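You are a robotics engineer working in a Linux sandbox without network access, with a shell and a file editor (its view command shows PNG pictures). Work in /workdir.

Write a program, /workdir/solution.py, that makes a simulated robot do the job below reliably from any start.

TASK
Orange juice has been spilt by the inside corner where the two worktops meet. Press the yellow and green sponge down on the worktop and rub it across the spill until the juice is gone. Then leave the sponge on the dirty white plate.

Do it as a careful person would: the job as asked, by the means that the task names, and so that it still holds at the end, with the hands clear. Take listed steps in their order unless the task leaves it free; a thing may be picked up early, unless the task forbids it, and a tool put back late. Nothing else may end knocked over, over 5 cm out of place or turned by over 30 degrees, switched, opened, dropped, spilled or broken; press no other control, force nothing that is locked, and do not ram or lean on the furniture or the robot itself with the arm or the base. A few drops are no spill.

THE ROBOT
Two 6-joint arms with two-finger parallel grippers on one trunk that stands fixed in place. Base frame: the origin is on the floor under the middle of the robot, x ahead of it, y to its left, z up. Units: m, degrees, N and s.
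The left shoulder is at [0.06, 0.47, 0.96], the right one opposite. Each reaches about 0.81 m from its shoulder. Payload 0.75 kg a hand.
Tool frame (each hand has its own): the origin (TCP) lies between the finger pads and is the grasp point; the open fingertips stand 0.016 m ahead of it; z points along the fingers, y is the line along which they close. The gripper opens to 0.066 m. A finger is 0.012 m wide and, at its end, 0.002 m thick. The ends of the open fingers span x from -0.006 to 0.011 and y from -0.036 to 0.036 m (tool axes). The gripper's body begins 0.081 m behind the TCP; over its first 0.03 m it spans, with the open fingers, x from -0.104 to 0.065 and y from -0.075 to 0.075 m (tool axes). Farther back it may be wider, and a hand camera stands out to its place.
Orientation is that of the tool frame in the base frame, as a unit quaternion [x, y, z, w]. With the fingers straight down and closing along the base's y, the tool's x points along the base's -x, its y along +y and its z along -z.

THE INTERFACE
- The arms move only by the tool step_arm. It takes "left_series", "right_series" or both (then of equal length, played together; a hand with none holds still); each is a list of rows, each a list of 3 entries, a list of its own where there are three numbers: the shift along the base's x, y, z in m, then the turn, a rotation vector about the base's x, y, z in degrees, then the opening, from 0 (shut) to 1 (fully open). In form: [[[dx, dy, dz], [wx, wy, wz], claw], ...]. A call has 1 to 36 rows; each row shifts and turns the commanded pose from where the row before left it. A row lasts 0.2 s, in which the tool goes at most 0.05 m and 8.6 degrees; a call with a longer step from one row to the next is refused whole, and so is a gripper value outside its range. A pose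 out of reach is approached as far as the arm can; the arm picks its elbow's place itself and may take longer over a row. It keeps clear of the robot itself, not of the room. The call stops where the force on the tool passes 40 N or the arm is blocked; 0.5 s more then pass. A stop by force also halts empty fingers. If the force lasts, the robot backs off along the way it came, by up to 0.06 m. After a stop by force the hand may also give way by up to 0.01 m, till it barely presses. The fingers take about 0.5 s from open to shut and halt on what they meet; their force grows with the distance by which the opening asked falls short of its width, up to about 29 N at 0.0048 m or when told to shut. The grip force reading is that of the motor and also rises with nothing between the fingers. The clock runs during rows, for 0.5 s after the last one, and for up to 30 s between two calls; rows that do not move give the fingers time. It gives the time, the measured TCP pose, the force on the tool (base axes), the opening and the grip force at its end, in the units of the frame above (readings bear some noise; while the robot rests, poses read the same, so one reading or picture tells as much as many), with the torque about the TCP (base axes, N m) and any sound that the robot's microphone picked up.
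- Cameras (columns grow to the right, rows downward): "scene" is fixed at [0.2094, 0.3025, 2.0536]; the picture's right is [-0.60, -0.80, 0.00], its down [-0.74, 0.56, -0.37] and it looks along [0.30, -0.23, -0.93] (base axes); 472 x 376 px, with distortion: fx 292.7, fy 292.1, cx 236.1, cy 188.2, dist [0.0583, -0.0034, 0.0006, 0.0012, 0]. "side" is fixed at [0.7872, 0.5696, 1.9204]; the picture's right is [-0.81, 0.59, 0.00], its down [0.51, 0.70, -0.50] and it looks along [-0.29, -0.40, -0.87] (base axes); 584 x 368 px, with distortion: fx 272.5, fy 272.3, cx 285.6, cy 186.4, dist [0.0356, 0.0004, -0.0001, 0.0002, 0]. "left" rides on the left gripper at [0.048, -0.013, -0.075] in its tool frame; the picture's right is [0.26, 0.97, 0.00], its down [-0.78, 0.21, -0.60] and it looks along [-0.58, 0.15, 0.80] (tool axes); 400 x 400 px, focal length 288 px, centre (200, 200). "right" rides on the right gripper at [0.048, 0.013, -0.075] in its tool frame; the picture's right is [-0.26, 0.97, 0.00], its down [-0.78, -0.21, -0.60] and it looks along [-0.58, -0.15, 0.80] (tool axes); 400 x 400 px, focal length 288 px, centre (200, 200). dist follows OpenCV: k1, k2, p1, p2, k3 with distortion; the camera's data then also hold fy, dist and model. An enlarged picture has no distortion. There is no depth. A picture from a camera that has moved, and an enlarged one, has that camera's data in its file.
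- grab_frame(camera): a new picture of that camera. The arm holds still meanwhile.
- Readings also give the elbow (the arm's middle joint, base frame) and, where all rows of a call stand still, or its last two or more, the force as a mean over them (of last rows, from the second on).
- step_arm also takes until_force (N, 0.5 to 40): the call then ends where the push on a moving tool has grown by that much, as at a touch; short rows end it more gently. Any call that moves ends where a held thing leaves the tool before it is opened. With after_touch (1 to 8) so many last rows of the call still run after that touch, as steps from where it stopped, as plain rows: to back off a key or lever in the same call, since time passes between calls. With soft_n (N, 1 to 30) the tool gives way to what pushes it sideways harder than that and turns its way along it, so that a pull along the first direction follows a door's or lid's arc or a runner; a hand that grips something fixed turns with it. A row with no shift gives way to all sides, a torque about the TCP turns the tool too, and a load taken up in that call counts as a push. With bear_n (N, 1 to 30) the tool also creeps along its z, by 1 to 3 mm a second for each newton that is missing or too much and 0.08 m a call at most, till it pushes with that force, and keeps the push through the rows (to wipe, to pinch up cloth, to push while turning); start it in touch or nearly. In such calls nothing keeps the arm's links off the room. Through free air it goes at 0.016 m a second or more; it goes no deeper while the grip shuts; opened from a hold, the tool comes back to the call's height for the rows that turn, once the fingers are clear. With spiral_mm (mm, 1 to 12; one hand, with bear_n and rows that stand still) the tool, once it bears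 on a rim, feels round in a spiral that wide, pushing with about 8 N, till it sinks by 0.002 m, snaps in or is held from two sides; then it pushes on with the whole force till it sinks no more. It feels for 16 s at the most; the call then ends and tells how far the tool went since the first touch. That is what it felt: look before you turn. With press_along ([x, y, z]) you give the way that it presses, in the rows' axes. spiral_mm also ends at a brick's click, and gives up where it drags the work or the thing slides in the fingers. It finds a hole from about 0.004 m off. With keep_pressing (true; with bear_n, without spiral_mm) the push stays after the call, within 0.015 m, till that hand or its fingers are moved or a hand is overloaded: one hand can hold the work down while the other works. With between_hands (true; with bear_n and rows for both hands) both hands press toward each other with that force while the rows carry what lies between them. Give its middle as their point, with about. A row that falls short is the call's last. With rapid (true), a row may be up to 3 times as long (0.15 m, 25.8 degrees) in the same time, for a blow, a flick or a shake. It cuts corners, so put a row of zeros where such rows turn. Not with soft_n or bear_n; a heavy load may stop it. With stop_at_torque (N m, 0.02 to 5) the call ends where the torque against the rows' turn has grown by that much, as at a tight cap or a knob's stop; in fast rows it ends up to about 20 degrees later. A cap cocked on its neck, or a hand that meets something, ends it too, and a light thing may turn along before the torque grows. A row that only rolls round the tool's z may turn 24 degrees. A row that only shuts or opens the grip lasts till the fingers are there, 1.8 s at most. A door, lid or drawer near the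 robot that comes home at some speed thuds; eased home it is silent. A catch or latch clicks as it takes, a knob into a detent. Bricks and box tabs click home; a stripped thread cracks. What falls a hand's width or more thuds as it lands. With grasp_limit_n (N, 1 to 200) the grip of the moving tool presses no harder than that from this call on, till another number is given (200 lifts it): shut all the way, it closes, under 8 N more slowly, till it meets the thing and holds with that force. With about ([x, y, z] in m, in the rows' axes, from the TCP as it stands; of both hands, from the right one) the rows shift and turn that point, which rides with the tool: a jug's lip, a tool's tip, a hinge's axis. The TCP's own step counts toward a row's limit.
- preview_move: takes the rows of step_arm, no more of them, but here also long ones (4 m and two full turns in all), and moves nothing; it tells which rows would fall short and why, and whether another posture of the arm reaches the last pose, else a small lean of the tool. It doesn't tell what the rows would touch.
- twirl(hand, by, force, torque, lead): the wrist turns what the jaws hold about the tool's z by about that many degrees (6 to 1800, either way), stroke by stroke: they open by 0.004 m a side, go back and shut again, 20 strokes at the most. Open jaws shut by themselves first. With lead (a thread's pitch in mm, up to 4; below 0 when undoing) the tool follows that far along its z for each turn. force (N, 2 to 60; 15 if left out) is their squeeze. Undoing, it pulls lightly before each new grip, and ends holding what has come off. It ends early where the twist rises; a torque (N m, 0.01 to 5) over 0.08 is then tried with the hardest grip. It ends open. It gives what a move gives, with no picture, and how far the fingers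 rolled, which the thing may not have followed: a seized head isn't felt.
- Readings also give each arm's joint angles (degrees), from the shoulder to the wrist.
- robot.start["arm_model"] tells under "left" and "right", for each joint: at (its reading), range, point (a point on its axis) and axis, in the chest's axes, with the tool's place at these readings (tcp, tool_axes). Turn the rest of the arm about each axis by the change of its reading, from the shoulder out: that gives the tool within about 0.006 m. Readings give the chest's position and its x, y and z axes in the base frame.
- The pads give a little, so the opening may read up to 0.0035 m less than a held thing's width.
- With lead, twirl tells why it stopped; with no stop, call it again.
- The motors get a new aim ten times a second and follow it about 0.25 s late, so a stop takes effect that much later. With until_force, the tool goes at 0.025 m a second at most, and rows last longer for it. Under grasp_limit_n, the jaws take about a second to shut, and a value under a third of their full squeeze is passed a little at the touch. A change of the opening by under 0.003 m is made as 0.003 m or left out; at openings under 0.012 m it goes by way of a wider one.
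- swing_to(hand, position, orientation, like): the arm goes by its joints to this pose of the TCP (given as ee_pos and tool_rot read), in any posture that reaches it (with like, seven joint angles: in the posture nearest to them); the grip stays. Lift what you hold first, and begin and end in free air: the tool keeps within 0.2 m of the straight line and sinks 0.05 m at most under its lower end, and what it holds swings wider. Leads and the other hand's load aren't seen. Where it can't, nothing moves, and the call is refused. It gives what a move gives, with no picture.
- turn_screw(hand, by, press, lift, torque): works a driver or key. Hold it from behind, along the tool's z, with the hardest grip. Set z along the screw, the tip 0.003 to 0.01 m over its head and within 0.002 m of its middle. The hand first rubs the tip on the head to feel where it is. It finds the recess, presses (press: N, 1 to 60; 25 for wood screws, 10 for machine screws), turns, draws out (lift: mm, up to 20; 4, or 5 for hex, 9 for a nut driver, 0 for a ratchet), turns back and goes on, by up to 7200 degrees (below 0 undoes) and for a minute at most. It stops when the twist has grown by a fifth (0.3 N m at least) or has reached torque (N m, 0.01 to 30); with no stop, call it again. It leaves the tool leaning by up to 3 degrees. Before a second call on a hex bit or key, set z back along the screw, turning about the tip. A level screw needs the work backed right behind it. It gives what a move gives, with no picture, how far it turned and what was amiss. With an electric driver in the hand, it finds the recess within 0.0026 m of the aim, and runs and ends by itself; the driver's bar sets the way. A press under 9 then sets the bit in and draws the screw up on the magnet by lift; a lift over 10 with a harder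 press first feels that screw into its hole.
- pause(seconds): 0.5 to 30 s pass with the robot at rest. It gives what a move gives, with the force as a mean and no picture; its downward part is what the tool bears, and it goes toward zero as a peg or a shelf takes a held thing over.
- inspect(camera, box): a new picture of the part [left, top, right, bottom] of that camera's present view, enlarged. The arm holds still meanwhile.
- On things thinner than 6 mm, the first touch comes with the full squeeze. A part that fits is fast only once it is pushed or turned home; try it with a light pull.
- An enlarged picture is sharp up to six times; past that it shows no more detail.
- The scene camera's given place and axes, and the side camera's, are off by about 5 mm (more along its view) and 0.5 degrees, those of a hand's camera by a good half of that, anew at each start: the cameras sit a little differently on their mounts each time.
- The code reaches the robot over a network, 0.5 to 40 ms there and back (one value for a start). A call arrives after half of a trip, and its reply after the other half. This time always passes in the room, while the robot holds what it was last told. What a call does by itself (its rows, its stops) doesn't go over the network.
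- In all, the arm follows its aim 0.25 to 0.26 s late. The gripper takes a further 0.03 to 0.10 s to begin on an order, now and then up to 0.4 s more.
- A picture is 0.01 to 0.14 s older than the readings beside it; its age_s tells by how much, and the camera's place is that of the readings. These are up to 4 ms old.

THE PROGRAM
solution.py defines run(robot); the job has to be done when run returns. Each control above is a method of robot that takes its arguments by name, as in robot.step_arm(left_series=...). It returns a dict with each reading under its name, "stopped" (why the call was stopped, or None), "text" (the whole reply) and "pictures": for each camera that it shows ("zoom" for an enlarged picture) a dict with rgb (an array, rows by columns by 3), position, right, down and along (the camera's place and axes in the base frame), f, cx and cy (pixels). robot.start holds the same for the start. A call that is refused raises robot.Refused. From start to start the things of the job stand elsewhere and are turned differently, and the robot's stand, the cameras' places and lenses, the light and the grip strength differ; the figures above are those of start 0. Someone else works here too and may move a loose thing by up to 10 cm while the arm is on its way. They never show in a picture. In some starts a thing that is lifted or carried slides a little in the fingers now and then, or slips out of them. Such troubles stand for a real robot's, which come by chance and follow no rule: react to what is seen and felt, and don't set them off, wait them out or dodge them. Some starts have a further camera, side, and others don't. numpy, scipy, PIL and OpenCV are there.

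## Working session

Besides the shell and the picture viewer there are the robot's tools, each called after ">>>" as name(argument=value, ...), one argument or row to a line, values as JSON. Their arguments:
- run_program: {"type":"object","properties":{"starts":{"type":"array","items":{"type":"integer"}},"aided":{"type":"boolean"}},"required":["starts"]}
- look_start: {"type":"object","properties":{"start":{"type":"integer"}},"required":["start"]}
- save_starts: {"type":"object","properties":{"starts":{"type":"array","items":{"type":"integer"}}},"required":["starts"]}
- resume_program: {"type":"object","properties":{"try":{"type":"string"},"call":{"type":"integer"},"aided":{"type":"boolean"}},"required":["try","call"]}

Start 0 reads:
time: 0.0
left_ee_pos: [0.2777, 0.0854, 1.1156]
left_tool_rot: [0.001, 1.0, 0.006, -0.003]
left_force: [-0.2, 1.1, -1.2]
left_ft_torque: [0.01, 0.0, 0.01]
left_finger_gap: 0.0661
left_gripper_force: 0.2
left_joint angles: [60.5, 20.3, 0.0, 51.3, 0.0, 109.1, 60.4]
left_elbow: [0.1389, 0.3311, 1.2209]
right_ee_pos: [0.2829, -0.2138, 1.1572]
right_tool_rot: [0.0, 1.0, -0.003, -0.003]
right_force: [0.5, 0.6, 0.3]
right_ft_torque: [-0.02, -0.04, -0.01]
right_finger_gap: 0.0661
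right_gripper_force: 0.1
right_joint angles: [48.9, -0.4, 0.0, 71.7, 0.1, 109.2, 49.0]
right_elbow: [0.0981, -0.4268, 1.26]
chest position: [0.0002, -0.0, 0.9598]
chest axes: [[1.0, 0.0, 0.0], [0.0, 1.0, 0.0], [0.0, 0.0, 1.0]]
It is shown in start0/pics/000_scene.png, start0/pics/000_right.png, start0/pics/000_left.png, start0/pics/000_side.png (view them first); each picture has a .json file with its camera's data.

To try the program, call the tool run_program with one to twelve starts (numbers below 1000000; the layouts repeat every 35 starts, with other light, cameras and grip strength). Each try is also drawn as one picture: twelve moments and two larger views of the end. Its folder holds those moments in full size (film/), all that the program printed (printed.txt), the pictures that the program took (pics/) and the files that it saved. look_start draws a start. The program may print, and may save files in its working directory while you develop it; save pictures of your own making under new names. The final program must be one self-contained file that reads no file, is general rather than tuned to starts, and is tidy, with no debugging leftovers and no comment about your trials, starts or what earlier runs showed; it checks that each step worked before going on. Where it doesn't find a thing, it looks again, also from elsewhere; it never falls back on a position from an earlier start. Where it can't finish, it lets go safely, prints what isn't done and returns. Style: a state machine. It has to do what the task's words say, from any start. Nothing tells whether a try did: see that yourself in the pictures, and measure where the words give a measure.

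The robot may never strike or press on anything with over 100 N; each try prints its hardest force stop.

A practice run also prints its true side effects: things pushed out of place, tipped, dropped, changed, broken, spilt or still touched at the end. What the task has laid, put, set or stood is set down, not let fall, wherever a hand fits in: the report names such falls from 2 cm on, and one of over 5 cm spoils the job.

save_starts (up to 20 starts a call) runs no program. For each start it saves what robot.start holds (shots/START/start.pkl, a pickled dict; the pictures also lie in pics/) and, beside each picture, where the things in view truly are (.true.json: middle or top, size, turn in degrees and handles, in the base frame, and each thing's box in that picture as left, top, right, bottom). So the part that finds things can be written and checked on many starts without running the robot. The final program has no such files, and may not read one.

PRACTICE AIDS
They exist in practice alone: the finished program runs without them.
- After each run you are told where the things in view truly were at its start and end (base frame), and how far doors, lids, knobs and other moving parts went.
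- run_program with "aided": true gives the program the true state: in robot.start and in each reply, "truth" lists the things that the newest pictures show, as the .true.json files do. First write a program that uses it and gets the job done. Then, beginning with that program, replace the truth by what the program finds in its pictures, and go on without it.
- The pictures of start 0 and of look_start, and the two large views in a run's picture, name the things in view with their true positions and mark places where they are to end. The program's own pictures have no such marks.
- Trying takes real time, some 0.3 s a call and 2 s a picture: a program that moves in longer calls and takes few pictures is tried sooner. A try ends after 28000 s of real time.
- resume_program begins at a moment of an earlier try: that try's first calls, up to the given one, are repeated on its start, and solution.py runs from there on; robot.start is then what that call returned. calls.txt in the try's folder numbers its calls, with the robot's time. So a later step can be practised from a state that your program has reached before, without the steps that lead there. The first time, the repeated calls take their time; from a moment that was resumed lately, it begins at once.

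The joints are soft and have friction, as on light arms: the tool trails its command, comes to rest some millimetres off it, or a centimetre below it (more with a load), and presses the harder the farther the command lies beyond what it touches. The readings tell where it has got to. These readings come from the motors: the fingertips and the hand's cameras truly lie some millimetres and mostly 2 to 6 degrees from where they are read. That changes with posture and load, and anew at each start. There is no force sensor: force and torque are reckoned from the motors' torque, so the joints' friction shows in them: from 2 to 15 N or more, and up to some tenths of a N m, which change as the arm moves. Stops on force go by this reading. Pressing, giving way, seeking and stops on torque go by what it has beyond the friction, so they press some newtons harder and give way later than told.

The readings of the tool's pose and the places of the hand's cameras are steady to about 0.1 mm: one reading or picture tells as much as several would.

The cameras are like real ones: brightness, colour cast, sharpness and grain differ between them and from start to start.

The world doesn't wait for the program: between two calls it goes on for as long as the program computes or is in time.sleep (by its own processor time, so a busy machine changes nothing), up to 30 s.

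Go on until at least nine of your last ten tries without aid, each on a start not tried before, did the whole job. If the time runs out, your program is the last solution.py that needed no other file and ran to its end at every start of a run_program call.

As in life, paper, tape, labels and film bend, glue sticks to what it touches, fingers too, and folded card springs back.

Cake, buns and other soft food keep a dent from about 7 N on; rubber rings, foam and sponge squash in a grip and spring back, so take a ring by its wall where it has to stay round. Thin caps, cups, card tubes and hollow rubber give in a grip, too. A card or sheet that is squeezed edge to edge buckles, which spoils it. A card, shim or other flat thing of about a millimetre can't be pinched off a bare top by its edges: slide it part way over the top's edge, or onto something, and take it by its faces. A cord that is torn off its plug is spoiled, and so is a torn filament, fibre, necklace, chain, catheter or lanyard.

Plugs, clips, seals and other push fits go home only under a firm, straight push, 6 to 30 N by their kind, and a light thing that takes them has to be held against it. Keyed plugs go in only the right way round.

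```bash
cd /workdir; ls -laR . | head -50; for f in start0/pics/*.json; do echo $f; cat $f; echo; done; nproc; python3 -c "import cv2, scipy, numpy; print(cv2.__version__, scipy.__version__, numpy.__version__)"; python3 --version
```

```text
.:
total 16
drwxr-xr-x  4 agent agent 4096 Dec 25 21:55 .
drwxr-xr-x 22 root  root  4096 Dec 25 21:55 ..
drwxr-xr-x  2 agent agent 4096 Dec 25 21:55 pics
drwxr-xr-x  3 agent agent 4096 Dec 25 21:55 start0

./pics:
total 8
drwxr-xr-x 2 agent agent 4096 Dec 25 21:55 .
drwxr-xr-x 4 agent agent 4096 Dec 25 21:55 ..

./start0:
total 12
drwxr-xr-x 3 agent agent 4096 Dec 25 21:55 .
drwxr-xr-x 4 agent agent 4096 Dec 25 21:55 ..
drwxr-xr-x 2 agent agent 4096 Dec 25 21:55 pics

./start0/pics:
total 1032
drwxr-xr-x 2 agent agent   4096 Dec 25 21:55 .
drwxr-xr-x 3 agent agent   4096 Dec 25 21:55 ..
-rw-r--r-- 1 agent agent    196 Jan  1  1970 000_left.json
-rw-r--r-- 1 agent agent 245586 Jan  1  1970 000_left.png
-rw-r--r-- 1 agent agent    201 Jan  1  1970 000_right.json
-rw-r--r-- 1 agent agent 228186 Jan  1  1970 000_right.png
-rw-r--r-- 1 agent agent    276 Jan  1  1970 000_scene.json
-rw-r--r-- 1 agent agent 251868 Jan  1  1970 000_scene.png
-rw-r--r-- 1 agent agent    276 Jan  1  1970 000_side.json
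-rw-r--r-- 1 agent agent 302343 Jan  1  1970 000_side.png
start0/pics/000_left.json
{"position": [0.2306, 0.0716, 1.1907], "right": [-0.255, 0.9669, 0.0127], "down": [0.7797, 0.1979, 0.594], "along": [0.5718, 0.1614, -0.8044], "f": 288.5, "cx": 200.0, "cy": 200.0, "age_s": 0.028}
start0/pics/000_right.json
{"position": [0.2349, -0.2001, 1.2319], "right": [0.2564, 0.9665, -0.0074], "down": [0.7795, -0.2023, 0.5929], "along": [0.5715, -0.1579, -0.8052], "f": 288.5, "cx": 200.0, "cy": 200.0, "age_s": 0.036}
start0/pics/000_scene.json
{"position": [0.2094, 0.3025, 2.0536], "right": [-0.6018, -0.7986, 0.0], "down": [-0.7405, 0.558, -0.3745], "along": [0.2991, -0.2254, -0.9272], "f": 292.7, "cx": 236.1, "cy": 188.2, "fy": 292.1, "dist": [0.0583, -0.0034, 0.0006, 0.0012, 0], "model": "radial", "age_s": 0.101}
start0/pics/000_side.json
{"position": [0.7872, 0.5696, 1.9204], "right": [-0.8076, 0.5897, 0.0], "down": [0.5122, 0.7014, -0.4958], "along": [-0.2924, -0.4004, -0.8685], "f": 272.5, "cx": 285.6, "cy": 186.4, "fy": 272.3, "dist": [0.0356, 0.0004, -0.0001, 0.0002, 0], "model": "radial", "age_s": 0.122}
2
4.12.0 1.16.1 2.3.5
Python 3.13.15
```

View /workdir/start0/pics/000_scene.png

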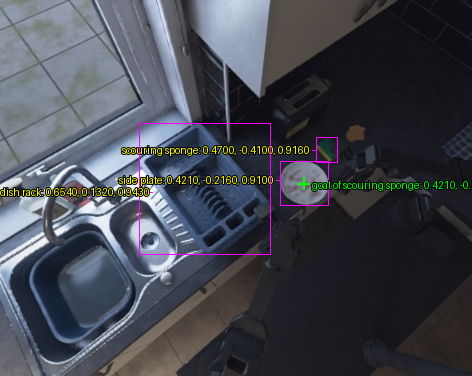

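View /workdir/start0/pics/000_side.png

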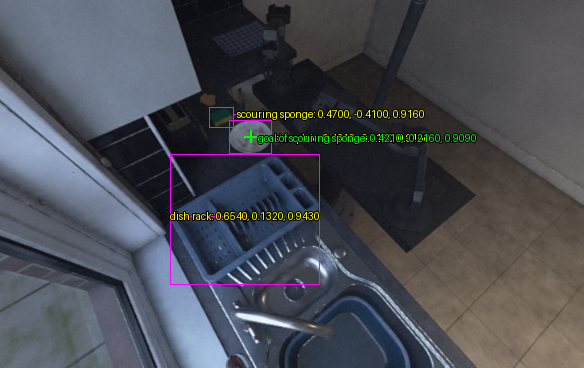

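View /workdir/start0/pics/000_left.png

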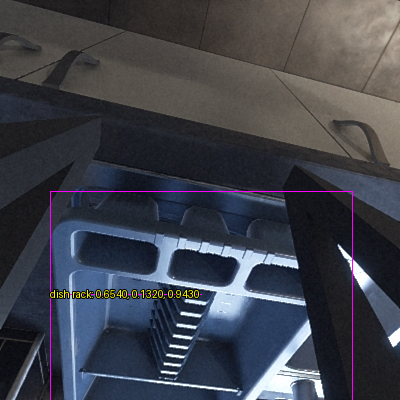

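View /workdir/start0/pics/000_right.png

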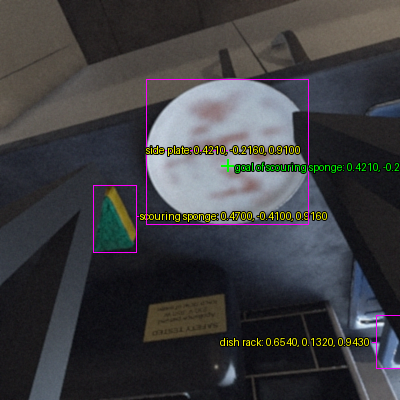

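>>> save_starts(
  starts=[0,1,2,3,4,5,6,7,8,9,10,11,12,13,14,15,16,17,18,19],
)

```text
shots/0: start.pkl, pics/000_scene.true.json, pics/000_right.true.json, pics/000_left.true.json, pics/000_side.true.json
shots/1: start.pkl, pics/000_scene.true.json, pics/000_right.true.json, pics/000_left.true.json, pics/000_side.true.json
shots/2: start.pkl, pics/000_scene.true.json, pics/000_right.true.json, pics/000_left.true.json, pics/000_side.true.json
shots/3: start.pkl, pics/000_scene.true.json, pics/000_right.true.json, pics/000_left.true.json, pics/000_side.true.json
shots/4: start.pkl, pics/000_scene.true.json, pics/000_right.true.json, pics/000_left.true.json, pics/000_side.true.json
shots/5: start.pkl, pics/000_scene.true.json, pics/000_right.true.json, pics/000_left.true.json, pics/000_side.true.json
shots/6: start.pkl, pics/000_scene.true.json, pics/000_right.true.json, pics/000_left.true.json, pics/000_side.true.json
shots/7: start.pkl, pics/000_scene.true.json, pics/000_right.true.json, pics/000_left.true.json, pics/000_side.true.json
shots/8: start.pkl, pics/000_scene.true.json, pics/000_right.true.json, pics/000_left.true.json, pics/000_side.true.json
shots/9: start.pkl, pics/000_scene.true.json, pics/000_right.true.json, pics/000_left.true.json, pics/000_side.true.json
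shots/10: start.pkl, pics/000_scene.true.json, pics/000_right.true.json, pics/000_left.true.json, pics/000_side.true.json
shots/11: start.pkl, pics/000_scene.true.json, pics/000_right.true.json, pics/000_left.true.json, pics/000_side.true.json
shots/12: start.pkl, pics/000_scene.true.json, pics/000_right.true.json, pics/000_left.true.json, pics/000_side.true.json
shots/13: start.pkl, pics/000_scene.true.json, pics/000_right.true.json, pics/000_left.true.json, pics/000_side.true.json
shots/14: start.pkl, pics/000_scene.true.json, pics/000_right.true.json, pics/000_left.true.json, pics/000_side.true.json
shots/15: start.pkl, pics/000_scene.true.json, pics/000_right.true.json, pics/000_left.true.json, pics/000_side.true.json
shots/16: start.pkl, pics/000_scene.true.json, pics/000_right.true.json, pics/000_left.true.json, pics/000_side.true.json
shots/17: start.pkl, pics/000_scene.true.json, pics/000_right.true.json, pics/000_left.true.json, pics/000_side.true.json
shots/18: start.pkl, pics/000_scene.true.json, pics/000_right.true.json, pics/000_left.true.json, pics/000_side.true.json
shots/19: start.pkl, pics/000_scene.true.json, pics/000_right.true.json, pics/000_left.true.json, pics/000_side.true.json
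```

```bash
cd /workdir; ls -R shots/0 shots/1; for f in shots/0/pics/*.true.json; do echo $f; cat $f; echo; done; python3 -c "
import pickle
d=pickle.load(open('shots/0/start.pkl','rb'))
for k,v in d.items():
    if k=='pictures':
        for c,p in v.items(): print(c,{a:(b.shape if hasattr(b,'shape') and b.ndim==3 else b) for a,b in p.items()})
    else: print(k,':',v)
"
```

```text
shots/0:
pics
start.pkl

shots/0/pics:
000_left.json
000_left.png
000_left.true.json
000_right.json
000_right.png
000_right.true.json
000_scene.json
000_scene.png
000_scene.true.json
000_side.json
000_side.png
000_side.true.json

shots/1:
pics
start.pkl

shots/1/pics:
000_left.json
000_left.png
000_left.true.json
000_right.json
000_right.png
000_right.true.json
000_scene.json
000_scene.png
000_scene.true.json
000_side.json
000_side.png
000_side.true.json
shots/0/pics/000_left.true.json
{"time_s": 0.0, "things": [{"name": "scouring sponge", "centre": [0.47, -0.41, 0.916], "corners": [[0.518, -0.382, 0.903], [0.426, -0.378, 0.903], [0.422, -0.438, 0.903], [0.514, -0.443, 0.903]], "top_z": 0.932}, {"name": "side plate", "centre": [0.421, -0.216, 0.91], "size": [0.2, 0.197, 0.02], "yaw": -93.0, "tilt": 0, "foot_top_z": [0.9, 0.92]}, {"name": "dish rack", "centre": [0.654, 0.132, 0.943], "size": [0.315, 0.489, 0.089], "yaw": -90.0, "tilt": 0, "foot_top_z": [0.898, 0.988], "box": [50, 191, 352, 400]}]}
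shots/0/pics/000_right.true.json
{"time_s": 0.0, "things": [{"name": "scouring sponge", "centre": [0.47, -0.41, 0.916], "corners": [[0.518, -0.382, 0.903], [0.426, -0.378, 0.903], [0.422, -0.438, 0.903], [0.514, -0.443, 0.903]], "top_z": 0.932, "box": [93, 185, 136, 252]}, {"name": "side plate", "centre": [0.421, -0.216, 0.91], "size": [0.2, 0.197, 0.02], "yaw": -93.0, "tilt": 0, "foot_top_z": [0.9, 0.92], "box": [146, 79, 308, 224]}, {"name": "dish rack", "centre": [0.654, 0.132, 0.943], "size": [0.315, 0.489, 0.089], "yaw": -90.0, "tilt": 0, "foot_top_z": [0.898, 0.988], "box": [376, 315, 400, 368]}]}
shots/0/pics/000_scene.true.json
{"time_s": 0.0, "things": [{"name": "scouring sponge", "centre": [0.47, -0.41, 0.916], "corners": [[0.518, -0.382, 0.903], [0.426, -0.378, 0.903], [0.422, -0.438, 0.903], [0.514, -0.443, 0.903]], "top_z": 0.932, "box": [316, 137, 337, 162]}, {"name": "side plate", "centre": [0.421, -0.216, 0.91], "size": [0.2, 0.197, 0.02], "yaw": -93.0, "tilt": 0, "foot_top_z": [0.9, 0.92], "box": [280, 161, 328, 205]}, {"name": "dish rack", "centre": [0.654, 0.132, 0.943], "size": [0.315, 0.489, 0.089], "yaw": -90.0, "tilt": 0, "foot_top_z": [0.898, 0.988], "box": [139, 123, 270, 254]}]}
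shots/0/pics/000_side.true.json
{"time_s": 0.0, "things": [{"name": "scouring sponge", "centre": [0.47, -0.41, 0.916], "corners": [[0.518, -0.382, 0.903], [0.426, -0.378, 0.903], [0.422, -0.438, 0.903], [0.514, -0.443, 0.903]], "top_z": 0.932, "box": [209, 107, 233, 127]}, {"name": "side plate", "centre": [0.421, -0.216, 0.91], "size": [0.2, 0.197, 0.02], "yaw": -93.0, "tilt": 0, "foot_top_z": [0.9, 0.92], "box": [229, 120, 271, 153]}, {"name": "dish rack", "centre": [0.654, 0.132, 0.943], "size": [0.315, 0.489, 0.089], "yaw": -90.0, "tilt": 0, "foot_top_z": [0.898, 0.988], "box": [170, 154, 319, 284]}]}
stopped : None
text : time: 0.0
left_ee_pos: [0.2777, 0.0854, 1.1156]
left_tool_rot: [0.001, 1.0, 0.006, -0.003]
left_force: [-0.2, 1.1, -1.2]
left_ft_torque: [0.01, 0.0, 0.01]
left_finger_gap: 0.0661
left_gripper_force: 0.2
left_joint angles: [60.5, 20.3, 0.0, 51.3, 0.0, 109.1, 60.4]
left_elbow: [0.1389, 0.3311, 1.2209]
right_ee_pos: [0.2829, -0.2138, 1.1572]
right_tool_rot: [0.0, 1.0, -0.003, -0.003]
right_force: [0.5, 0.6, 0.3]
right_ft_torque: [-0.02, -0.04, -0.01]
right_finger_gap: 0.0661
right_gripper_force: 0.1
right_joint angles: [48.9, -0.4, 0.0, 71.7, 0.1, 109.2, 49.0]
right_elbow: [0.0981, -0.4268, 1.26]
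chest position: [0.0002, -0.0, 0.9598]
chest axes: [[1.0, 0.0, 0.0], [0.0, 1.0, 0.0], [0.0, 0.0, 1.0]]
time : 0.0
left_ee_pos : [0.2777, 0.0854, 1.1156]
left_tool_rot : [0.001, 1.0, 0.006, -0.003]
left_force : [-0.2, 1.1, -1.2]
left_ft_torque : [0.01, 0.0, 0.01]
left_finger_gap : 0.0661
left_gripper_force : 0.2
left_joint angles : [60.5, 20.3, 0.0, 51.3, 0.0, 109.1, 60.4]
left_elbow : [0.1389, 0.3311, 1.2209]
right_ee_pos : [0.2829, -0.2138, 1.1572]
right_tool_rot : [0.0, 1.0, -0.003, -0.003]
right_force : [0.5, 0.6, 0.3]
right_ft_torque : [-0.02, -0.04, -0.01]
right_finger_gap : 0.0661
right_gripper_force : 0.1
right_joint angles : [48.9, -0.4, 0.0, 71.7, 0.1, 109.2, 49.0]
right_elbow : [0.0981, -0.4268, 1.26]
chest position : [0.0002, -0.0, 0.9598]
chest axes : [[1.0, 0.0, 0.0], [0.0, 1.0, 0.0], [0.0, 0.0, 1.0]]
scene {'position': array([0.2094, 0.3025, 2.0536]), 'right': array([-0.6018, -0.7986,  0.    ]), 'down': array([-0.7405,  0.558 , -0.3745]), 'along': array([ 0.2991, -0.2254, -0.9272]), 'f': 292.7, 'cx': 236.1, 'cy': 188.2, 'fy': 292.1, 'dist': array([ 0.0583, -0.0034,  0.0006,  0.0012,  0.    ]), 'model': 'radial', 'age_s': 0.101, 'rgb': (376, 472, 3)}
right {'position': array([ 0.2349, -0.2001,  1.2319]), 'right': array([ 0.2564,  0.9665, -0.0074]), 'down': array([ 0.7795, -0.2023,  0.5929]), 'along': array([ 0.5715, -0.1579, -0.8052]), 'f': 288.5, 'cx': 200.0, 'cy': 200.0, 'age_s': 0.036, 'rgb': (400, 400, 3)}
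left {'position': array([0.2306, 0.0716, 1.1907]), 'right': array([-0.255 ,  0.9669,  0.0127]), 'down': array([0.7797, 0.1979, 0.594 ]), 'along': array([ 0.5718,  0.1614, -0.8044]), 'f': 288.5, 'cx': 200.0, 'cy': 200.0, 'age_s': 0.028, 'rgb': (400, 400, 3)}
side {'position': array([0.7872, 0.5696, 1.9204]), 'right': array([-0.8076,  0.5897,  0.    ]), 'down': array([ 0.5122,  0.7014, -0.4958]), 'along': array([-0.2924, -0.4004, -0.8685]), 'f': 272.5, 'cx': 285.6, 'cy': 186.4, 'fy': 272.3, 'dist': array([ 0.0356,  0.0004, -0.0001,  0.0002,  0.    ]), 'model': 'radial', 'age_s': 0.122, 'rgb': (368, 584, 3)}
arm_model : {'left': {'at': [60.47, 20.29, 0.0, 51.33, 0.01, 109.15, 60.37], 'range': [[-175.0, 175.0], [-104.0, 70.0], [0.0, 0.0], [2.0, 178.0], [-175.0, 175.0], [-105.0, 126.0], [-175.0, 175.0]], 'point': [[0.06, 0.47, -0.0481], [0.06, 0.47, 0.0], [0.06, 0.47, 0.0], [0.1388, 0.3309, 0.2607], [0.2323, 0.1657, 0.3238], [0.2791, 0.0831, 0.3553], [0.2784, 0.0844, 0.2506]], 'axis': [[0.0, 0.0, -1.0], [0.8701, 0.4928, 0.0], [0.0, 0.0, 0.0], [0.8701, 0.4928, 0.0], [-0.4677, 0.8257, -0.3153], [0.8702, 0.4928, -0.0002], [0.0068, -0.0116, 0.9999]], 'slides': [False, False, False, False, False, False, False], 'tcp': [0.2778, 0.0855, 0.1556], 'tool_axes': [[-1.0, 0.0011, 0.006], [0.0012, 0.9999, 0.0116], [-0.006, 0.0116, -0.9999]]}, 'right': {'at': [48.94, -0.43, 0.0, 71.69, 0.09, 109.24, 48.96], 'range': [[-175.0, 175.0], [-104.0, 70.0], [0.0, 0.0], [2.0, 178.0], [-175.0, 175.0], [-105.0, 126.0], [-175.0, 175.0]], 'point': [[0.06, -0.47, -0.0481], [0.06, -0.47, 0.0], [0.06, -0.47, 0.0], [0.0976, -0.4268, 0.3004], [0.222, -0.284, 0.3647], [0.2842, -0.2125, 0.3968], [0.2835, -0.2131, 0.2921]], 'axis': [[0.0, 0.0, 1.0], [-0.7541, 0.6568, 0.0], [0.0, 0.0, 0.0], [-0.7541, 0.6568, 0.0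], [0.622, 0.7141, 0.3212], [-0.7544, 0.6564, 0.0015], [-0.0069, -0.0056, -1.0]], 'slides': [False, False, False, False, False, False, False], 'tcp': [0.2829, -0.2137, 0.1971], 'tool_axes': [[-1.0, 0.0005, 0.0061], [0.0005, 1.0, -0.0056], [-0.0061, -0.0056, -1.0]]}}
```

>>> save_starts(
  starts=[20,21,22,23,24,25,26,27,28,29,30,31,32,33,34],
)

```text
shots/20: start.pkl, pics/000_scene.true.json, pics/000_right.true.json, pics/000_left.true.json, pics/000_side.true.json
shots/21: start.pkl, pics/000_scene.true.json, pics/000_right.true.json, pics/000_left.true.json, pics/000_side.true.json
shots/22: start.pkl, pics/000_scene.true.json, pics/000_right.true.json, pics/000_left.true.json, pics/000_side.true.json
shots/23: start.pkl, pics/000_scene.true.json, pics/000_right.true.json, pics/000_left.true.json, pics/000_side.true.json
shots/24: start.pkl, pics/000_scene.true.json, pics/000_right.true.json, pics/000_left.true.json, pics/000_side.true.json
shots/25: start.pkl, pics/000_scene.true.json, pics/000_right.true.json, pics/000_left.true.json, pics/000_side.true.json
shots/26: start.pkl, pics/000_scene.true.json, pics/000_right.true.json, pics/000_left.true.json, pics/000_side.true.json
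shots/27: start.pkl, pics/000_scene.true.json, pics/000_right.true.json, pics/000_left.true.json, pics/000_side.true.json
shots/28: start.pkl, pics/000_scene.true.json, pics/000_right.true.json, pics/000_left.true.json, pics/000_side.true.json
shots/29: start.pkl, pics/000_scene.true.json, pics/000_right.true.json, pics/000_left.true.json, pics/000_side.true.json
shots/30: start.pkl, pics/000_scene.true.json, pics/000_right.true.json, pics/000_left.true.json, pics/000_side.true.json
shots/31: start.pkl, pics/000_scene.true.json, pics/000_right.true.json, pics/000_left.true.json, pics/000_side.true.json
shots/32: start.pkl, pics/000_scene.true.json, pics/000_right.true.json, pics/000_left.true.json, pics/000_side.true.json
shots/33: start.pkl, pics/000_scene.true.json, pics/000_right.true.json, pics/000_left.true.json, pics/000_side.true.json
shots/34: start.pkl, pics/000_scene.true.json, pics/000_right.true.json, pics/000_left.true.json, pics/000_side.true.json
```

```bash
cd /workdir; mkdir -p dev; cat > dev/table.py <<'E'
import pickle, json, numpy as np, os
for s in range(35):
    if not os.path.exists(f'shots/{s}'): continue
    d=pickle.load(open(f'shots/{s}/start.pkl','rb'))
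    t=json.load(open(f'shots/{s}/pics/000_scene.true.json'))['things']
    o=f"{s:2d} cams={[k for k in ('scene','side') if k in d]} R={d['right_ee_pos']} L={d['left_ee_pos']} ch={d['chest position']} "
    for x in t:
        if 'corners' in x:
            c=np.array(x['corners']); e=c[1]-c[0]; e2=c[2]-c[1]
            o+=f"\n    sponge {x['centre']} {np.linalg.norm(e):.3f}x{np.linalg.norm(e2):.3f} yaw {np.degrees(np.arctan2(e[1],e[0]))%180:.0f} top {x['top_z']} bot {c[0,2]}"
        else: o+=f" | {x['name']} {x['centre']} {x['size']} {x['yaw']}"
    print(o)
E
python3 dev/table.py
```

```text
 0 cams=[] R=[0.2829, -0.2138, 1.1572] L=[0.2777, 0.0854, 1.1156] ch=[0.0002, -0.0, 0.9598] 
    sponge [0.47, -0.41, 0.916] 0.092x0.060 yaw 178 top 0.932 bot 0.903 | side plate [0.421, -0.216, 0.91] [0.2, 0.197, 0.02] -93.0 | dish rack [0.654, 0.132, 0.943] [0.315, 0.489, 0.089] -90.0Traceback (most recent call last):
  File "/workdir/dev/table.py", line 11, in <module>
    else: o+=f" | {x['name']} {x['centre']} {x['size']} {x['yaw']}"
                                             ~^^^^^^^^
KeyError: 'size'
```

```bash
cd /workdir; cat shots/1/pics/000_scene.true.json; echo; cat > dev/table.py <<'E'
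import pickle, json, numpy as np, os
for s in range(35):
    if not os.path.exists(f'shots/{s}'): continue
    d=pickle.load(open(f'shots/{s}/start.pkl','rb'))
    t=json.load(open(f'shots/{s}/pics/000_scene.true.json'))['things']
    o=f"{s:2d} cams={[k for k in ('scene','side') if k in d['pictures']]} R={d['right_ee_pos']} L={d['left_ee_pos']} cam={d['pictures']['scene']['position']} "
    for x in t:
        if 'corners' in x and 'sponge' in x['name']:
            c=np.array(x['corners']); e=c[1]-c[0]; e2=c[2]-c[1]
            o+=f"\n    sponge {x['centre']} {np.linalg.norm(e):.3f}x{np.linalg.norm(e2):.3f} yaw {np.degrees(np.arctan2(e[1],e[0]))%180:.0f} top {x['top_z']} bot {c[0,2]}"
        else: o+=f" | {x['name']} {x.get('centre')} {x.get('size')} {x.get('yaw')}"
    print(o)
E
python3 dev/table.py
```

```text
{"time_s": 0.0, "things": [{"name": "scouring sponge", "centre": [0.37, -0.41, 0.916], "corners": [[0.418, -0.382, 0.903], [0.325, -0.378, 0.903], [0.322, -0.438, 0.903], [0.414, -0.443, 0.903]], "top_z": 0.932, "box": [335, 185, 355, 203]}, {"name": "side plate", "centre": [0.335, -0.193, 0.91], "size": [0.2, 0.197, 0.02], "yaw": -3.0, "tilt": 0, "foot_top_z": [0.9, 0.92], "box": [284, 191, 325, 232]}, {"name": "toaster", "centre": [0.582, -0.395, 0.993], "size": [0.276, 0.156, 0.186], "yaw": -90.0, "tilt": 0, "foot_top_z": [0.9, 1.086], "box": [298, 127, 372, 173]}, {"name": "toaster lever", "centre": [0.582, -0.447, 1.011], "handles": [[0.582, -0.549, 1.048]], "moves": "slides", "axis": [0.0, 0.0, -1.0], "now": -0.0, "shut_open": [0.0, 0.056], "box": [330, 131, 374, 152]}, {"name": "dish rack", "centre": [0.554, 0.131, 0.943], "size": [0.315, 0.489, 0.089], "yaw": -90.0, "tilt": 0, "foot_top_z": [0.898, 0.988], "box": [184, 129, 273, 242]}, {"name": "browning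 dial", "centre": [0.582, -0.539, 0.945], "handles": [[0.582, -0.541, 0.945]], "moves": "turns", "axis": [0.0, -1.0, 0.0], "pivot": [0.582, -0.535, 0.945], "now": 60.0, "shut_open": [0.0, 240.0]}, {"name": "waste knob", "centre": [0.349, 0.451, 0.91], "handles": [[0.349, 0.451, 0.91]], "moves": "turns", "axis": [0.0, 0.0, 1.0], "pivot": [0.349, 0.451, 0.904], "now": 70.0, "shut_open": [0.0, 70.0], "box": [169, 239, 178, 249]}]}
 0 cams=['scene', 'side'] R=[0.2829, -0.2138, 1.1572] L=[0.2777, 0.0854, 1.1156] cam=[0.2094 0.3025 2.0536] 
    sponge [0.47, -0.41, 0.916] 0.092x0.060 yaw 178 top 0.932 bot 0.903 | side plate [0.421, -0.216, 0.91] [0.2, 0.197, 0.02] -93.0 | dish rack [0.654, 0.132, 0.943] [0.315, 0.489, 0.089] -90.0
 1 cams=['scene', 'side'] R=[0.3774, -0.2797, 1.0788] L=[0.2751, 0.0934, 1.103] cam=[0.2836 0.1573 2.1184] 
    sponge [0.37, -0.41, 0.916] 0.093x0.060 yaw 178 top 0.932 bot 0.903 | side plate [0.335, -0.193, 0.91] [0.2, 0.197, 0.02] -3.0 | toaster [0.582, -0.395, 0.993] [0.276, 0.156, 0.186] -90.0 | toaster lever [0.582, -0.447, 1.011] None None | dish rack [0.554, 0.131, 0.943] [0.315, 0.489, 0.089] -90.0 | browning dial [0.582, -0.539, 0.945] None None | waste knob [0.349, 0.451, 0.91] None None
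 2 cams=['scene', 'side'] R=[0.3313, -0.2557, 1.1167] L=[0.2839, 0.0591, 1.0769] cam=[0.7122 0.2984 2.0656] 
    sponge [0.47, -0.41, 0.916] 0.093x0.060 yaw 178 top 0.932 bot 0.903 | side plate [0.43, -0.246, 0.91] [0.2, 0.197, 0.02] 91.0 | dish rack [0.654, 0.131, 0.943] [0.315, 0.489, 0.089] -90.0 | toaster [0.682, -0.395, 0.993] [0.276, 0.156, 0.186] -90.0
 3 cams=['scene', 'side'] R=[0.4006, -0.2939, 1.0789] L=[0.289, 0.0301, 1.0764] cam=[ 0.2531 -0.1716  2.1064] 
    sponge [0.42, -0.46, 0.916] 0.093x0.060 yaw 178 top 0.932 bot 0.903 | side plate [0.393, -0.22, 0.91] [0.2, 0.197, 0.02] 102.0 | toaster [0.632, -0.445, 0.993] [0.276, 0.156, 0.186] -90.0 | toaster lever [0.632, -0.497, 1.011] None None | dish rack [0.604, 0.081, 0.943] [0.315, 0.489, 0.089] -90.0 | waste knob [0.399, 0.401, 0.91] None None
 4 cams=['scene', 'side'] R=[0.3413, -0.2421, 1.1] L=[0.275, 0.093, 1.119] cam=[0.4378 0.3009 2.0932] 
    sponge [0.37, -0.41, 0.916] 0.092x0.060 yaw 178 top 0.932 bot 0.903 | side plate [0.343, -0.181, 0.91] [0.2, 0.197, 0.02] 112.0 | toaster [0.582, -0.395, 0.993] [0.276, 0.156, 0.186] -90.0 | dish rack [0.554, 0.132, 0.943] [0.315, 0.489, 0.089] -90.0 | toaster lever [0.582, -0.446, 1.011] None None | waste knob [0.349, 0.451, 0.91] None None
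 5 cams=['scene', 'side'] R=[0.3548, -0.2223, 1.0788] L=[0.2855, 0.0535, 1.1031] cam=[ 0.3846 -0.2523  2.0912] 
    sponge [0.42, -0.41, 0.916] 0.092x0.060 yaw 178 top 0.932 bot 0.903 | side plate [0.394, -0.257, 0.91] [0.2, 0.197, 0.02] -168.0 | toaster [0.632, -0.395, 0.993] [0.276, 0.156, 0.186] -90.0 | dish rack [0.604, 0.132, 0.943] [0.315, 0.489, 0.089] -90.0 | toaster lever [0.632, -0.446, 1.011] None None | browning dial [0.632, -0.539, 0.945] None None
 6 cams=['scene', 'side'] R=[0.3116, -0.1703, 1.1264] L=[0.282, 0.071, 1.0773] cam=[0.5717 0.3319 2.0693] 
    sponge [0.37, -0.41, 0.916] 0.093x0.060 yaw 178 top 0.932 bot 0.903 | side plate [0.328, -0.189, 0.91] [0.2, 0.197, 0.02] -81.0 | dish rack [0.554, 0.131, 0.943] [0.315, 0.489, 0.089] -90.0 | toaster [0.582, -0.395, 0.993] [0.276, 0.156, 0.186] -90.0 | toaster lever [0.582, -0.447, 1.011] None None | waste knob [0.349, 0.451, 0.91] None None
 7 cams=['scene', 'side'] R=[0.3445, -0.2373, 1.0991] L=[0.2777, 0.0846, 1.0778] cam=[ 0.2075 -0.0397  2.0838] 
    sponge [0.47, -0.41, 0.916] 0.093x0.060 yaw 178 top 0.932 bot 0.903 | side plate [0.482, -0.239, 0.91] [0.2, 0.197, 0.02] 91.0 | toaster [0.682, -0.395, 0.993] [0.276, 0.156, 0.186] -90.0 | dish rack [0.654, 0.131, 0.943] [0.315, 0.489, 0.089] -90.0 | toaster lever [0.682, -0.447, 1.011] None None | waste knob [0.449, 0.451, 0.91] None None
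 8 cams=['scene', 'side'] R=[0.3341, -0.2523, 1.0792] L=[0.2896, 0.0176, 1.0761] cam=[0.3551 0.2083 2.1115] 
    sponge [0.42, -0.46, 0.916] 0.092x0.060 yaw 178 top 0.932 bot 0.903 | side plate [0.418, -0.269, 0.91] [0.2, 0.197, 0.02] -10.0 | dish rack [0.604, 0.082, 0.943] [0.315, 0.489, 0.089] -90.0 | toaster [0.632, -0.445, 0.993] [0.276, 0.156, 0.186] -90.0 | toaster lever [0.632, -0.496, 1.011] None None | waste knob [0.399, 0.401, 0.91] None None
 9 cams=['scene', 'side'] R=[0.3145, -0.1614, 1.0783] L=[0.2779, 0.083, 1.0769] cam=[0.3476 0.2801 2.0821] 
    sponge [0.47, -0.41, 0.916] 0.092x0.060 yaw 178 top 0.932 bot 0.903 | side plate [0.442, -0.194, 0.91] [0.2, 0.197, 0.02] 28.0 | dish rack [0.654, 0.132, 0.943] [0.315, 0.489, 0.089] -90.0 | waste knob [0.449, 0.451, 0.91] None None | toaster [0.682, -0.395, 0.993] [0.276, 0.156, 0.186] -90.0
10 cams=['scene', 'side'] R=[0.3141, -0.1639, 1.0785] L=[0.2876, 0.041, 1.0763] cam=[0.565  0.0879 2.1204] 
    sponge [0.42, -0.41, 0.916] 0.092x0.060 yaw 178 top 0.932 bot 0.903 | side plate [0.404, -0.226, 0.91] [0.2, 0.197, 0.02] 76.0 | dish rack [0.604, 0.132, 0.943] [0.315, 0.489, 0.089] -90.0 | toaster [0.632, -0.395, 0.993] [0.276, 0.156, 0.186] -90.0 | toaster lever [0.632, -0.446, 1.011] None None
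11 cams=['scene', 'side'] R=[0.2628, -0.123, 1.0777] L=[0.2718, 0.1017, 1.0783] cam=[0.5453 0.0659 2.1226] 
    sponge [0.47, -0.41, 0.916] 0.092x0.060 yaw 178 top 0.932 bot 0.903 | side plate [0.434, -0.182, 0.91] [0.2, 0.197, 0.02] 9.0 | dish rack [0.654, 0.132, 0.943] [0.315, 0.489, 0.089] -90.0 | waste knob [0.449, 0.451, 0.91] None None
12 cams=['scene', 'side'] R=[0.2976, -0.1928, 1.1354] L=[0.2846, 0.0576, 1.0768] cam=[0.432  0.3231 2.0807] 
    sponge [0.47, -0.41, 0.916] 0.093x0.060 yaw 178 top 0.932 bot 0.903 | side plate [0.461, -0.225, 0.91] [0.2, 0.197, 0.02] -108.0 | dish rack [0.654, 0.131, 0.943] [0.315, 0.489, 0.089] -90.0
13 cams=['scene', 'side'] R=[0.289, -0.2057, 1.1484] L=[0.2815, 0.0718, 1.0773] cam=[0.1002 0.0638 2.0521] 
    sponge [0.47, -0.46, 0.916] 0.092x0.060 yaw 178 top 0.932 bot 0.903 | side plate [0.451, -0.217, 0.91] [0.2, 0.197, 0.02] 103.0 | dish rack [0.654, 0.082, 0.943] [0.315, 0.489, 0.089] -90.0 | waste knob [0.449, 0.401, 0.91] None None
14 cams=['scene', 'side'] R=[0.261, -0.1263, 1.0783] L=[0.2754, 0.09, 1.1059] cam=[ 0.4377 -0.1377  2.1114] 
    sponge [0.37, -0.41, 0.916] 0.092x0.060 yaw 178 top 0.932 bot 0.903 | side plate [0.37, -0.143, 0.91] [0.2, 0.197, 0.02] -3.0 | dish rack [0.554, 0.132, 0.943] [0.315, 0.489, 0.089] -90.0 | waste knob [0.349, 0.451, 0.91] None None | toaster [0.582, -0.395, 0.993] [0.276, 0.156, 0.186] -90.0
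15 cams=['scene', 'side'] R=[0.3488, -0.231, 1.0782] L=[0.2762, 0.089, 1.0775] cam=[ 0.1399 -0.1441  2.0838] 
    sponge [0.37, -0.41, 0.916] 0.092x0.060 yaw 178 top 0.932 bot 0.903 | side plate [0.343, -0.165, 0.91] [0.2, 0.197, 0.02] 72.0 | dish rack [0.554, 0.132, 0.943] [0.315, 0.489, 0.089] -90.0 | toaster [0.582, -0.395, 0.993] [0.276, 0.156, 0.186] -90.0 | toaster lever [0.582, -0.446, 1.011] None None | waste knob [0.349, 0.451, 0.91] None None
16 cams=['scene', 'side'] R=[0.3102, -0.1721, 1.1261] L=[0.2864, 0.0433, 1.0765] cam=[0.6391 0.3763 2.0553] 
    sponge [0.47, -0.41, 0.916] 0.093x0.060 yaw 178 top 0.932 bot 0.903 | side plate [0.453, -0.231, 0.91] [0.2, 0.197, 0.02] -146.0 | dish rack [0.654, 0.131, 0.943] [0.315, 0.489, 0.089] -90.0
17 cams=['scene', 'side'] R=[0.3503, -0.229, 1.0781] L=[0.2773, 0.0862, 1.077] cam=[0.4682 0.4018 2.0564] 
    sponge [0.47, -0.41, 0.916] 0.092x0.060 yaw 178 top 0.932 bot 0.903 | side plate [0.449, -0.227, 0.91] [0.2, 0.197, 0.02] -138.0 | toaster [0.682, -0.395, 0.993] [0.276, 0.156, 0.186] -90.0 | dish rack [0.654, 0.132, 0.943] [0.315, 0.489, 0.089] -90.0 | toaster lever [0.682, -0.446, 1.011] None None | waste knob [0.449, 0.451, 0.91] None None
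18 cams=['scene', 'side'] R=[0.3024, -0.1846, 1.079] L=[0.2843, 0.0619, 1.077] cam=[0.064  0.0429 2.0322] 
    sponge [0.47, -0.41, 0.916] 0.093x0.060 yaw 178 top 0.932 bot 0.903 | side plate [0.452, -0.179, 0.91] [0.2, 0.197, 0.02] -157.0 | dish rack [0.654, 0.131, 0.943] [0.315, 0.489, 0.089] -90.0 | toaster [0.682, -0.395, 0.993] [0.276, 0.156, 0.186] -90.0
19 cams=['scene', 'side'] R=[0.3141, -0.162, 1.078] L=[0.2762, 0.0899, 1.0773] cam=[0.4114 0.3636 2.0735] 
    sponge [0.42, -0.41, 0.916] 0.092x0.060 yaw 178 top 0.932 bot 0.903 | side plate [0.43, -0.224, 0.91] [0.2, 0.197, 0.02] -177.0 | dish rack [0.604, 0.132, 0.943] [0.315, 0.489, 0.089] -90.0 | toaster [0.632, -0.395, 0.993] [0.276, 0.156, 0.186] -90.0 | waste knob [0.399, 0.451, 0.91] None None | toaster lever [0.632, -0.446, 1.011] None None
20 cams=['scene', 'side'] R=[0.259, -0.1307, 1.0781] L=[0.2797, 0.0773, 1.1073] cam=[0.43   0.2198 2.106 ] 
    sponge [0.42, -0.41, 0.916] 0.092x0.060 yaw 178 top 0.932 bot 0.903 | side plate [0.41, -0.172, 0.91] [0.2, 0.197, 0.02] 106.0 | dish rack [0.604, 0.132, 0.943] [0.315, 0.489, 0.089] -90.0 | waste knob [0.399, 0.451, 0.91] None None
21 cams=['scene', 'side'] R=[0.3342, -0.2515, 1.1162] L=[0.2848, 0.0567, 1.0766] cam=[0.3957 0.1338 2.1184] 
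    sponge [0.47, -0.41, 0.916] 0.093x0.060 yaw 178 top 0.932 bot 0.903 | side plate [0.433, -0.249, 0.91] [0.2, 0.197, 0.02] 83.0 | dish rack [0.654, 0.131, 0.943] [0.315, 0.489, 0.089] -90.0 | toaster [0.682, -0.395, 0.993] [0.276, 0.156, 0.186] -90.0 | toaster lever [0.682, -0.447, 1.011] None None
22 cams=['scene', 'side'] R=[0.3782, -0.3159, 1.1138] L=[0.2899, 0.0171, 1.0771] cam=[0.0876 0.0436 2.0773] 
    sponge [0.42, -0.46, 0.916] 0.093x0.060 yaw 178 top 0.932 bot 0.903 | side plate [0.397, -0.281, 0.91] [0.2, 0.197, 0.02] -177.0 | toaster [0.632, -0.445, 0.993] [0.276, 0.156, 0.186] -90.0 | toaster lever [0.632, -0.497, 1.011] None None | dish rack [0.604, 0.081, 0.943] [0.315, 0.489, 0.089] -90.0 | browning dial [0.632, -0.589, 0.945] None None | waste knob [0.399, 0.401, 0.91] None None
23 cams=['scene', 'side'] R=[0.3418, -0.2418, 1.0786] L=[0.2789, 0.0806, 1.0775] cam=[0.3003 0.4056 2.0532] 
    sponge [0.42, -0.41, 0.916] 0.092x0.060 yaw 178 top 0.932 bot 0.903 | side plate [0.421, -0.26, 0.91] [0.2, 0.197, 0.02] 89.0 | dish rack [0.604, 0.132, 0.943] [0.315, 0.489, 0.089] -90.0 | toaster [0.632, -0.395, 0.993] [0.276, 0.156, 0.186] -90.0 | waste knob [0.399, 0.451, 0.91] None None
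24 cams=['scene', 'side'] R=[0.3525, -0.2254, 1.0789] L=[0.2855, 0.0539, 1.0767] cam=[0.5635 0.1463 2.1181] 
    sponge [0.47, -0.41, 0.916] 0.092x0.060 yaw 178 top 0.932 bot 0.903 | side plate [0.479, -0.254, 0.91] [0.2, 0.197, 0.02] -98.0 | toaster [0.682, -0.395, 0.993] [0.276, 0.156, 0.186] -90.0 | dish rack [0.654, 0.132, 0.943] [0.315, 0.489, 0.089] -90.0 | toaster lever [0.682, -0.446, 1.011] None None
25 cams=['scene', 'side'] R=[0.3879, -0.3303, 1.0794] L=[0.2884, 0.0361, 1.0765] cam=[ 0.4348 -0.3214  2.0889] 
    sponge [0.47, -0.46, 0.916] 0.093x0.060 yaw 178 top 0.932 bot 0.903 | side plate [0.457, -0.298, 0.91] [0.2, 0.197, 0.02] -4.0 | toaster [0.682, -0.445, 0.993] [0.276, 0.156, 0.186] -90.0 | toaster lever [0.682, -0.497, 1.011] None None | dish rack [0.654, 0.081, 0.943] [0.315, 0.489, 0.089] -90.0 | waste knob [0.449, 0.401, 0.91] None None
26 cams=['scene', 'side'] R=[0.263, -0.1216, 1.0777] L=[0.2844, 0.0583, 1.0764] cam=[0.6523 0.2906 2.0746] 
    sponge [0.47, -0.41, 0.916] 0.092x0.060 yaw 178 top 0.932 bot 0.903 | side plate [0.448, -0.19, 0.91] [0.2, 0.197, 0.02] -79.0 | dish rack [0.654, 0.132, 0.943] [0.315, 0.489, 0.089] -90.0
27 cams=['scene', 'side'] R=[0.2781, -0.2199, 1.1514] L=[0.2876, 0.0398, 1.077] cam=[0.2788 0.1515 2.1153] 
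    sponge [0.42, -0.46, 0.916] 0.093x0.060 yaw 178 top 0.932 bot 0.903 | side plate [0.438, -0.317, 0.91] [0.2, 0.197, 0.02] -180.0 | dish rack [0.604, 0.081, 0.943] [0.315, 0.489, 0.089] -90.0 | waste knob [0.399, 0.401, 0.91] None None
28 cams=['scene', 'side'] R=[0.3496, -0.229, 1.078] L=[0.2859, 0.051, 1.0774] cam=[0.4691 0.1742 2.1124] 
    sponge [0.47, -0.41, 0.916] 0.092x0.060 yaw 178 top 0.932 bot 0.903 | side plate [0.457, -0.203, 0.91] [0.2, 0.197, 0.02] -114.0 | toaster [0.682, -0.395, 0.993] [0.276, 0.156, 0.186] -90.0 | dish rack [0.654, 0.132, 0.943] [0.315, 0.489, 0.089] -90.0 | toaster lever [0.682, -0.446, 1.011] None None
29 cams=['scene', 'side'] R=[0.261, -0.1266, 1.0782] L=[0.2839, 0.06, 1.0772] cam=[ 0.1821 -0.1456  2.0619] 
    sponge [0.47, -0.41, 0.916] 0.093x0.060 yaw 178 top 0.932 bot 0.903 | side plate [0.453, -0.178, 0.91] [0.2, 0.197, 0.02] -82.0 | dish rack [0.654, 0.131, 0.943] [0.315, 0.489, 0.089] -90.0
30 cams=['scene', 'side'] R=[0.2646, -0.1196, 1.0787] L=[0.2735, 0.0972, 1.0776] cam=[ 0.5693 -0.0041  2.1144] 
    sponge [0.42, -0.41, 0.916] 0.093x0.060 yaw 178 top 0.932 bot 0.903 | side plate [0.392, -0.148, 0.91] [0.2, 0.197, 0.02] 83.0 | dish rack [0.604, 0.131, 0.943] [0.315, 0.489, 0.089] -90.0 | waste knob [0.399, 0.451, 0.91] None None
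31 cams=['scene', 'side'] R=[0.3083, -0.1746, 1.1235] L=[0.2823, 0.0682, 1.1093] cam=[ 0.3538 -0.3374  2.0567] 
    sponge [0.42, -0.41, 0.916] 0.093x0.060 yaw 178 top 0.932 bot 0.903 | side plate [0.381, -0.166, 0.91] [0.2, 0.197, 0.02] 14.0 | dish rack [0.604, 0.131, 0.943] [0.315, 0.489, 0.089] -90.0 | toaster [0.632, -0.395, 0.993] [0.276, 0.156, 0.186] -90.0 | toaster lever [0.632, -0.447, 1.011] None None
32 cams=['scene', 'side'] R=[0.3011, -0.186, 1.0793] L=[0.2825, 0.0666, 1.0774] cam=[ 0.4081 -0.0101  2.1209] 
    sponge [0.47, -0.41, 0.916] 0.093x0.060 yaw 178 top 0.932 bot 0.903 | side plate [0.449, -0.158, 0.91] [0.2, 0.197, 0.02] 166.0 | dish rack [0.654, 0.131, 0.943] [0.315, 0.489, 0.089] -90.0 | toaster [0.682, -0.395, 0.993] [0.276, 0.156, 0.186] -90.0
33 cams=['scene', 'side'] R=[0.3033, -0.1834, 1.0792] L=[0.2849, 0.0547, 1.0773] cam=[0.4248 0.1637 2.1143] 
    sponge [0.47, -0.41, 0.916] 0.092x0.060 yaw 178 top 0.932 bot 0.903 | side plate [0.46, -0.23, 0.91] [0.2, 0.197, 0.02] 165.0 | dish rack [0.654, 0.132, 0.943] [0.315, 0.489, 0.089] -90.0 | toaster [0.682, -0.395, 0.993] [0.276, 0.156, 0.186] -90.0
34 cams=['scene', 'side'] R=[0.2883, -0.2061, 1.1218] L=[0.2721, 0.1015, 1.0781] cam=[0.5938 0.1907 2.1055] 
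    sponge [0.47, -0.41, 0.916] 0.093x0.060 yaw 178 top 0.932 bot 0.903 | side plate [0.451, -0.209, 0.91] [0.2, 0.197, 0.02] -122.0 | dish rack [0.654, 0.131, 0.943] [0.315, 0.489, 0.089] -90.0 | waste knob [0.449, 0.451, 0.91] None None
```

```bash
cd /workdir; cat > dev/common.py <<'E'
import pickle, json, numpy as np, cv2
def load(s):
    d=pickle.load(open(f'/workdir/shots/{s}/start.pkl','rb'))
    t=json.load(open(f'/workdir/shots/{s}/pics/000_scene.true.json'))['things']
    return d,{x['name']:x for x in t}
def proj(p,P):
    P=np.asarray(P,float)-np.asarray(p['position'])
    x=P@np.asarray(p['right']); y=P@np.asarray(p['down']); z=P@np.asarray(p['along'])
    z=np.where(z>1e-3,z,np.nan)
    x=x/z;y=y/z
    if p.get('dist') is not None:
        k1,k2,p1,p2,k3=p['dist']; r=x*x+y*y; g=1+k1*r+k2*r*r+k3*r**3
        x,y=x*g+2*p1*x*y+p2*(r+2*x*x), y*g+p1*(r+2*y*y)+2*p2*x*y
    return np.stack([p['f']*x+p['cx'],p.get('fy',p['f'])*y+p['cy']],-1)
def ortho(p,x0,x1,y0,y1,z,res=0.002):
    # up = +x, left = +y
    xs=np.arange(x1,x0,-res); ys=np.arange(y1,y0,-res)
    X,Y=np.meshgrid(xs,ys,indexing='ij')
    uv=np.nan_to_num(proj(p,np.stack([X,Y,np.full_like(X,z)],-1)),nan=-10).astype(np.float32)-0.5
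    return cv2.remap(p['rgb'],uv[...,0],uv[...,1],cv2.INTER_CUBIC)
def gam(im,g=0.6): return (255*(im/255.)**g).astype(np.uint8)
def save(fn,im): cv2.imwrite(fn,im[...,::-1])
def tile(ims,n):
    h=max(i.shape[0] for i in ims); w=max(i.shape[1] for i in ims)
    r=(len(ims)+n-1)//n; o=np.zeros((r*(h+2),n*(w+2),3),np.uint8)
    for k,i in enumerate(ims): o[(k//n)*(h+2):(k//n)*(h+2)+i.shape[0],(k%n)*(w+2):(k%n)*(w+2)+i.shape[1]]=i
    return o
def lab(im,t):
    im=np.ascontiguousarray(im); cv2.putText(im,str(t),(3,14),0,0.5,(255,255,0),1); return im
E
cat > dev/v1.py <<'E'
from common import *
for cam in ('scene','side'):
    ims=[]
    for s in range(35):
        d,t=load(s); c=t['scouring sponge']['centre']
        ims.append(lab(gam(ortho(d['pictures'][cam],c[0]-0.3,c[0]+0.2,c[1]-0.3,c[1]+0.3,0.9,0.0022)),s))
    save(f'/workdir/dev/o_{cam}.png',tile(ims,7))
E
cd dev; python3 v1.py
```

```text
(no output)
```

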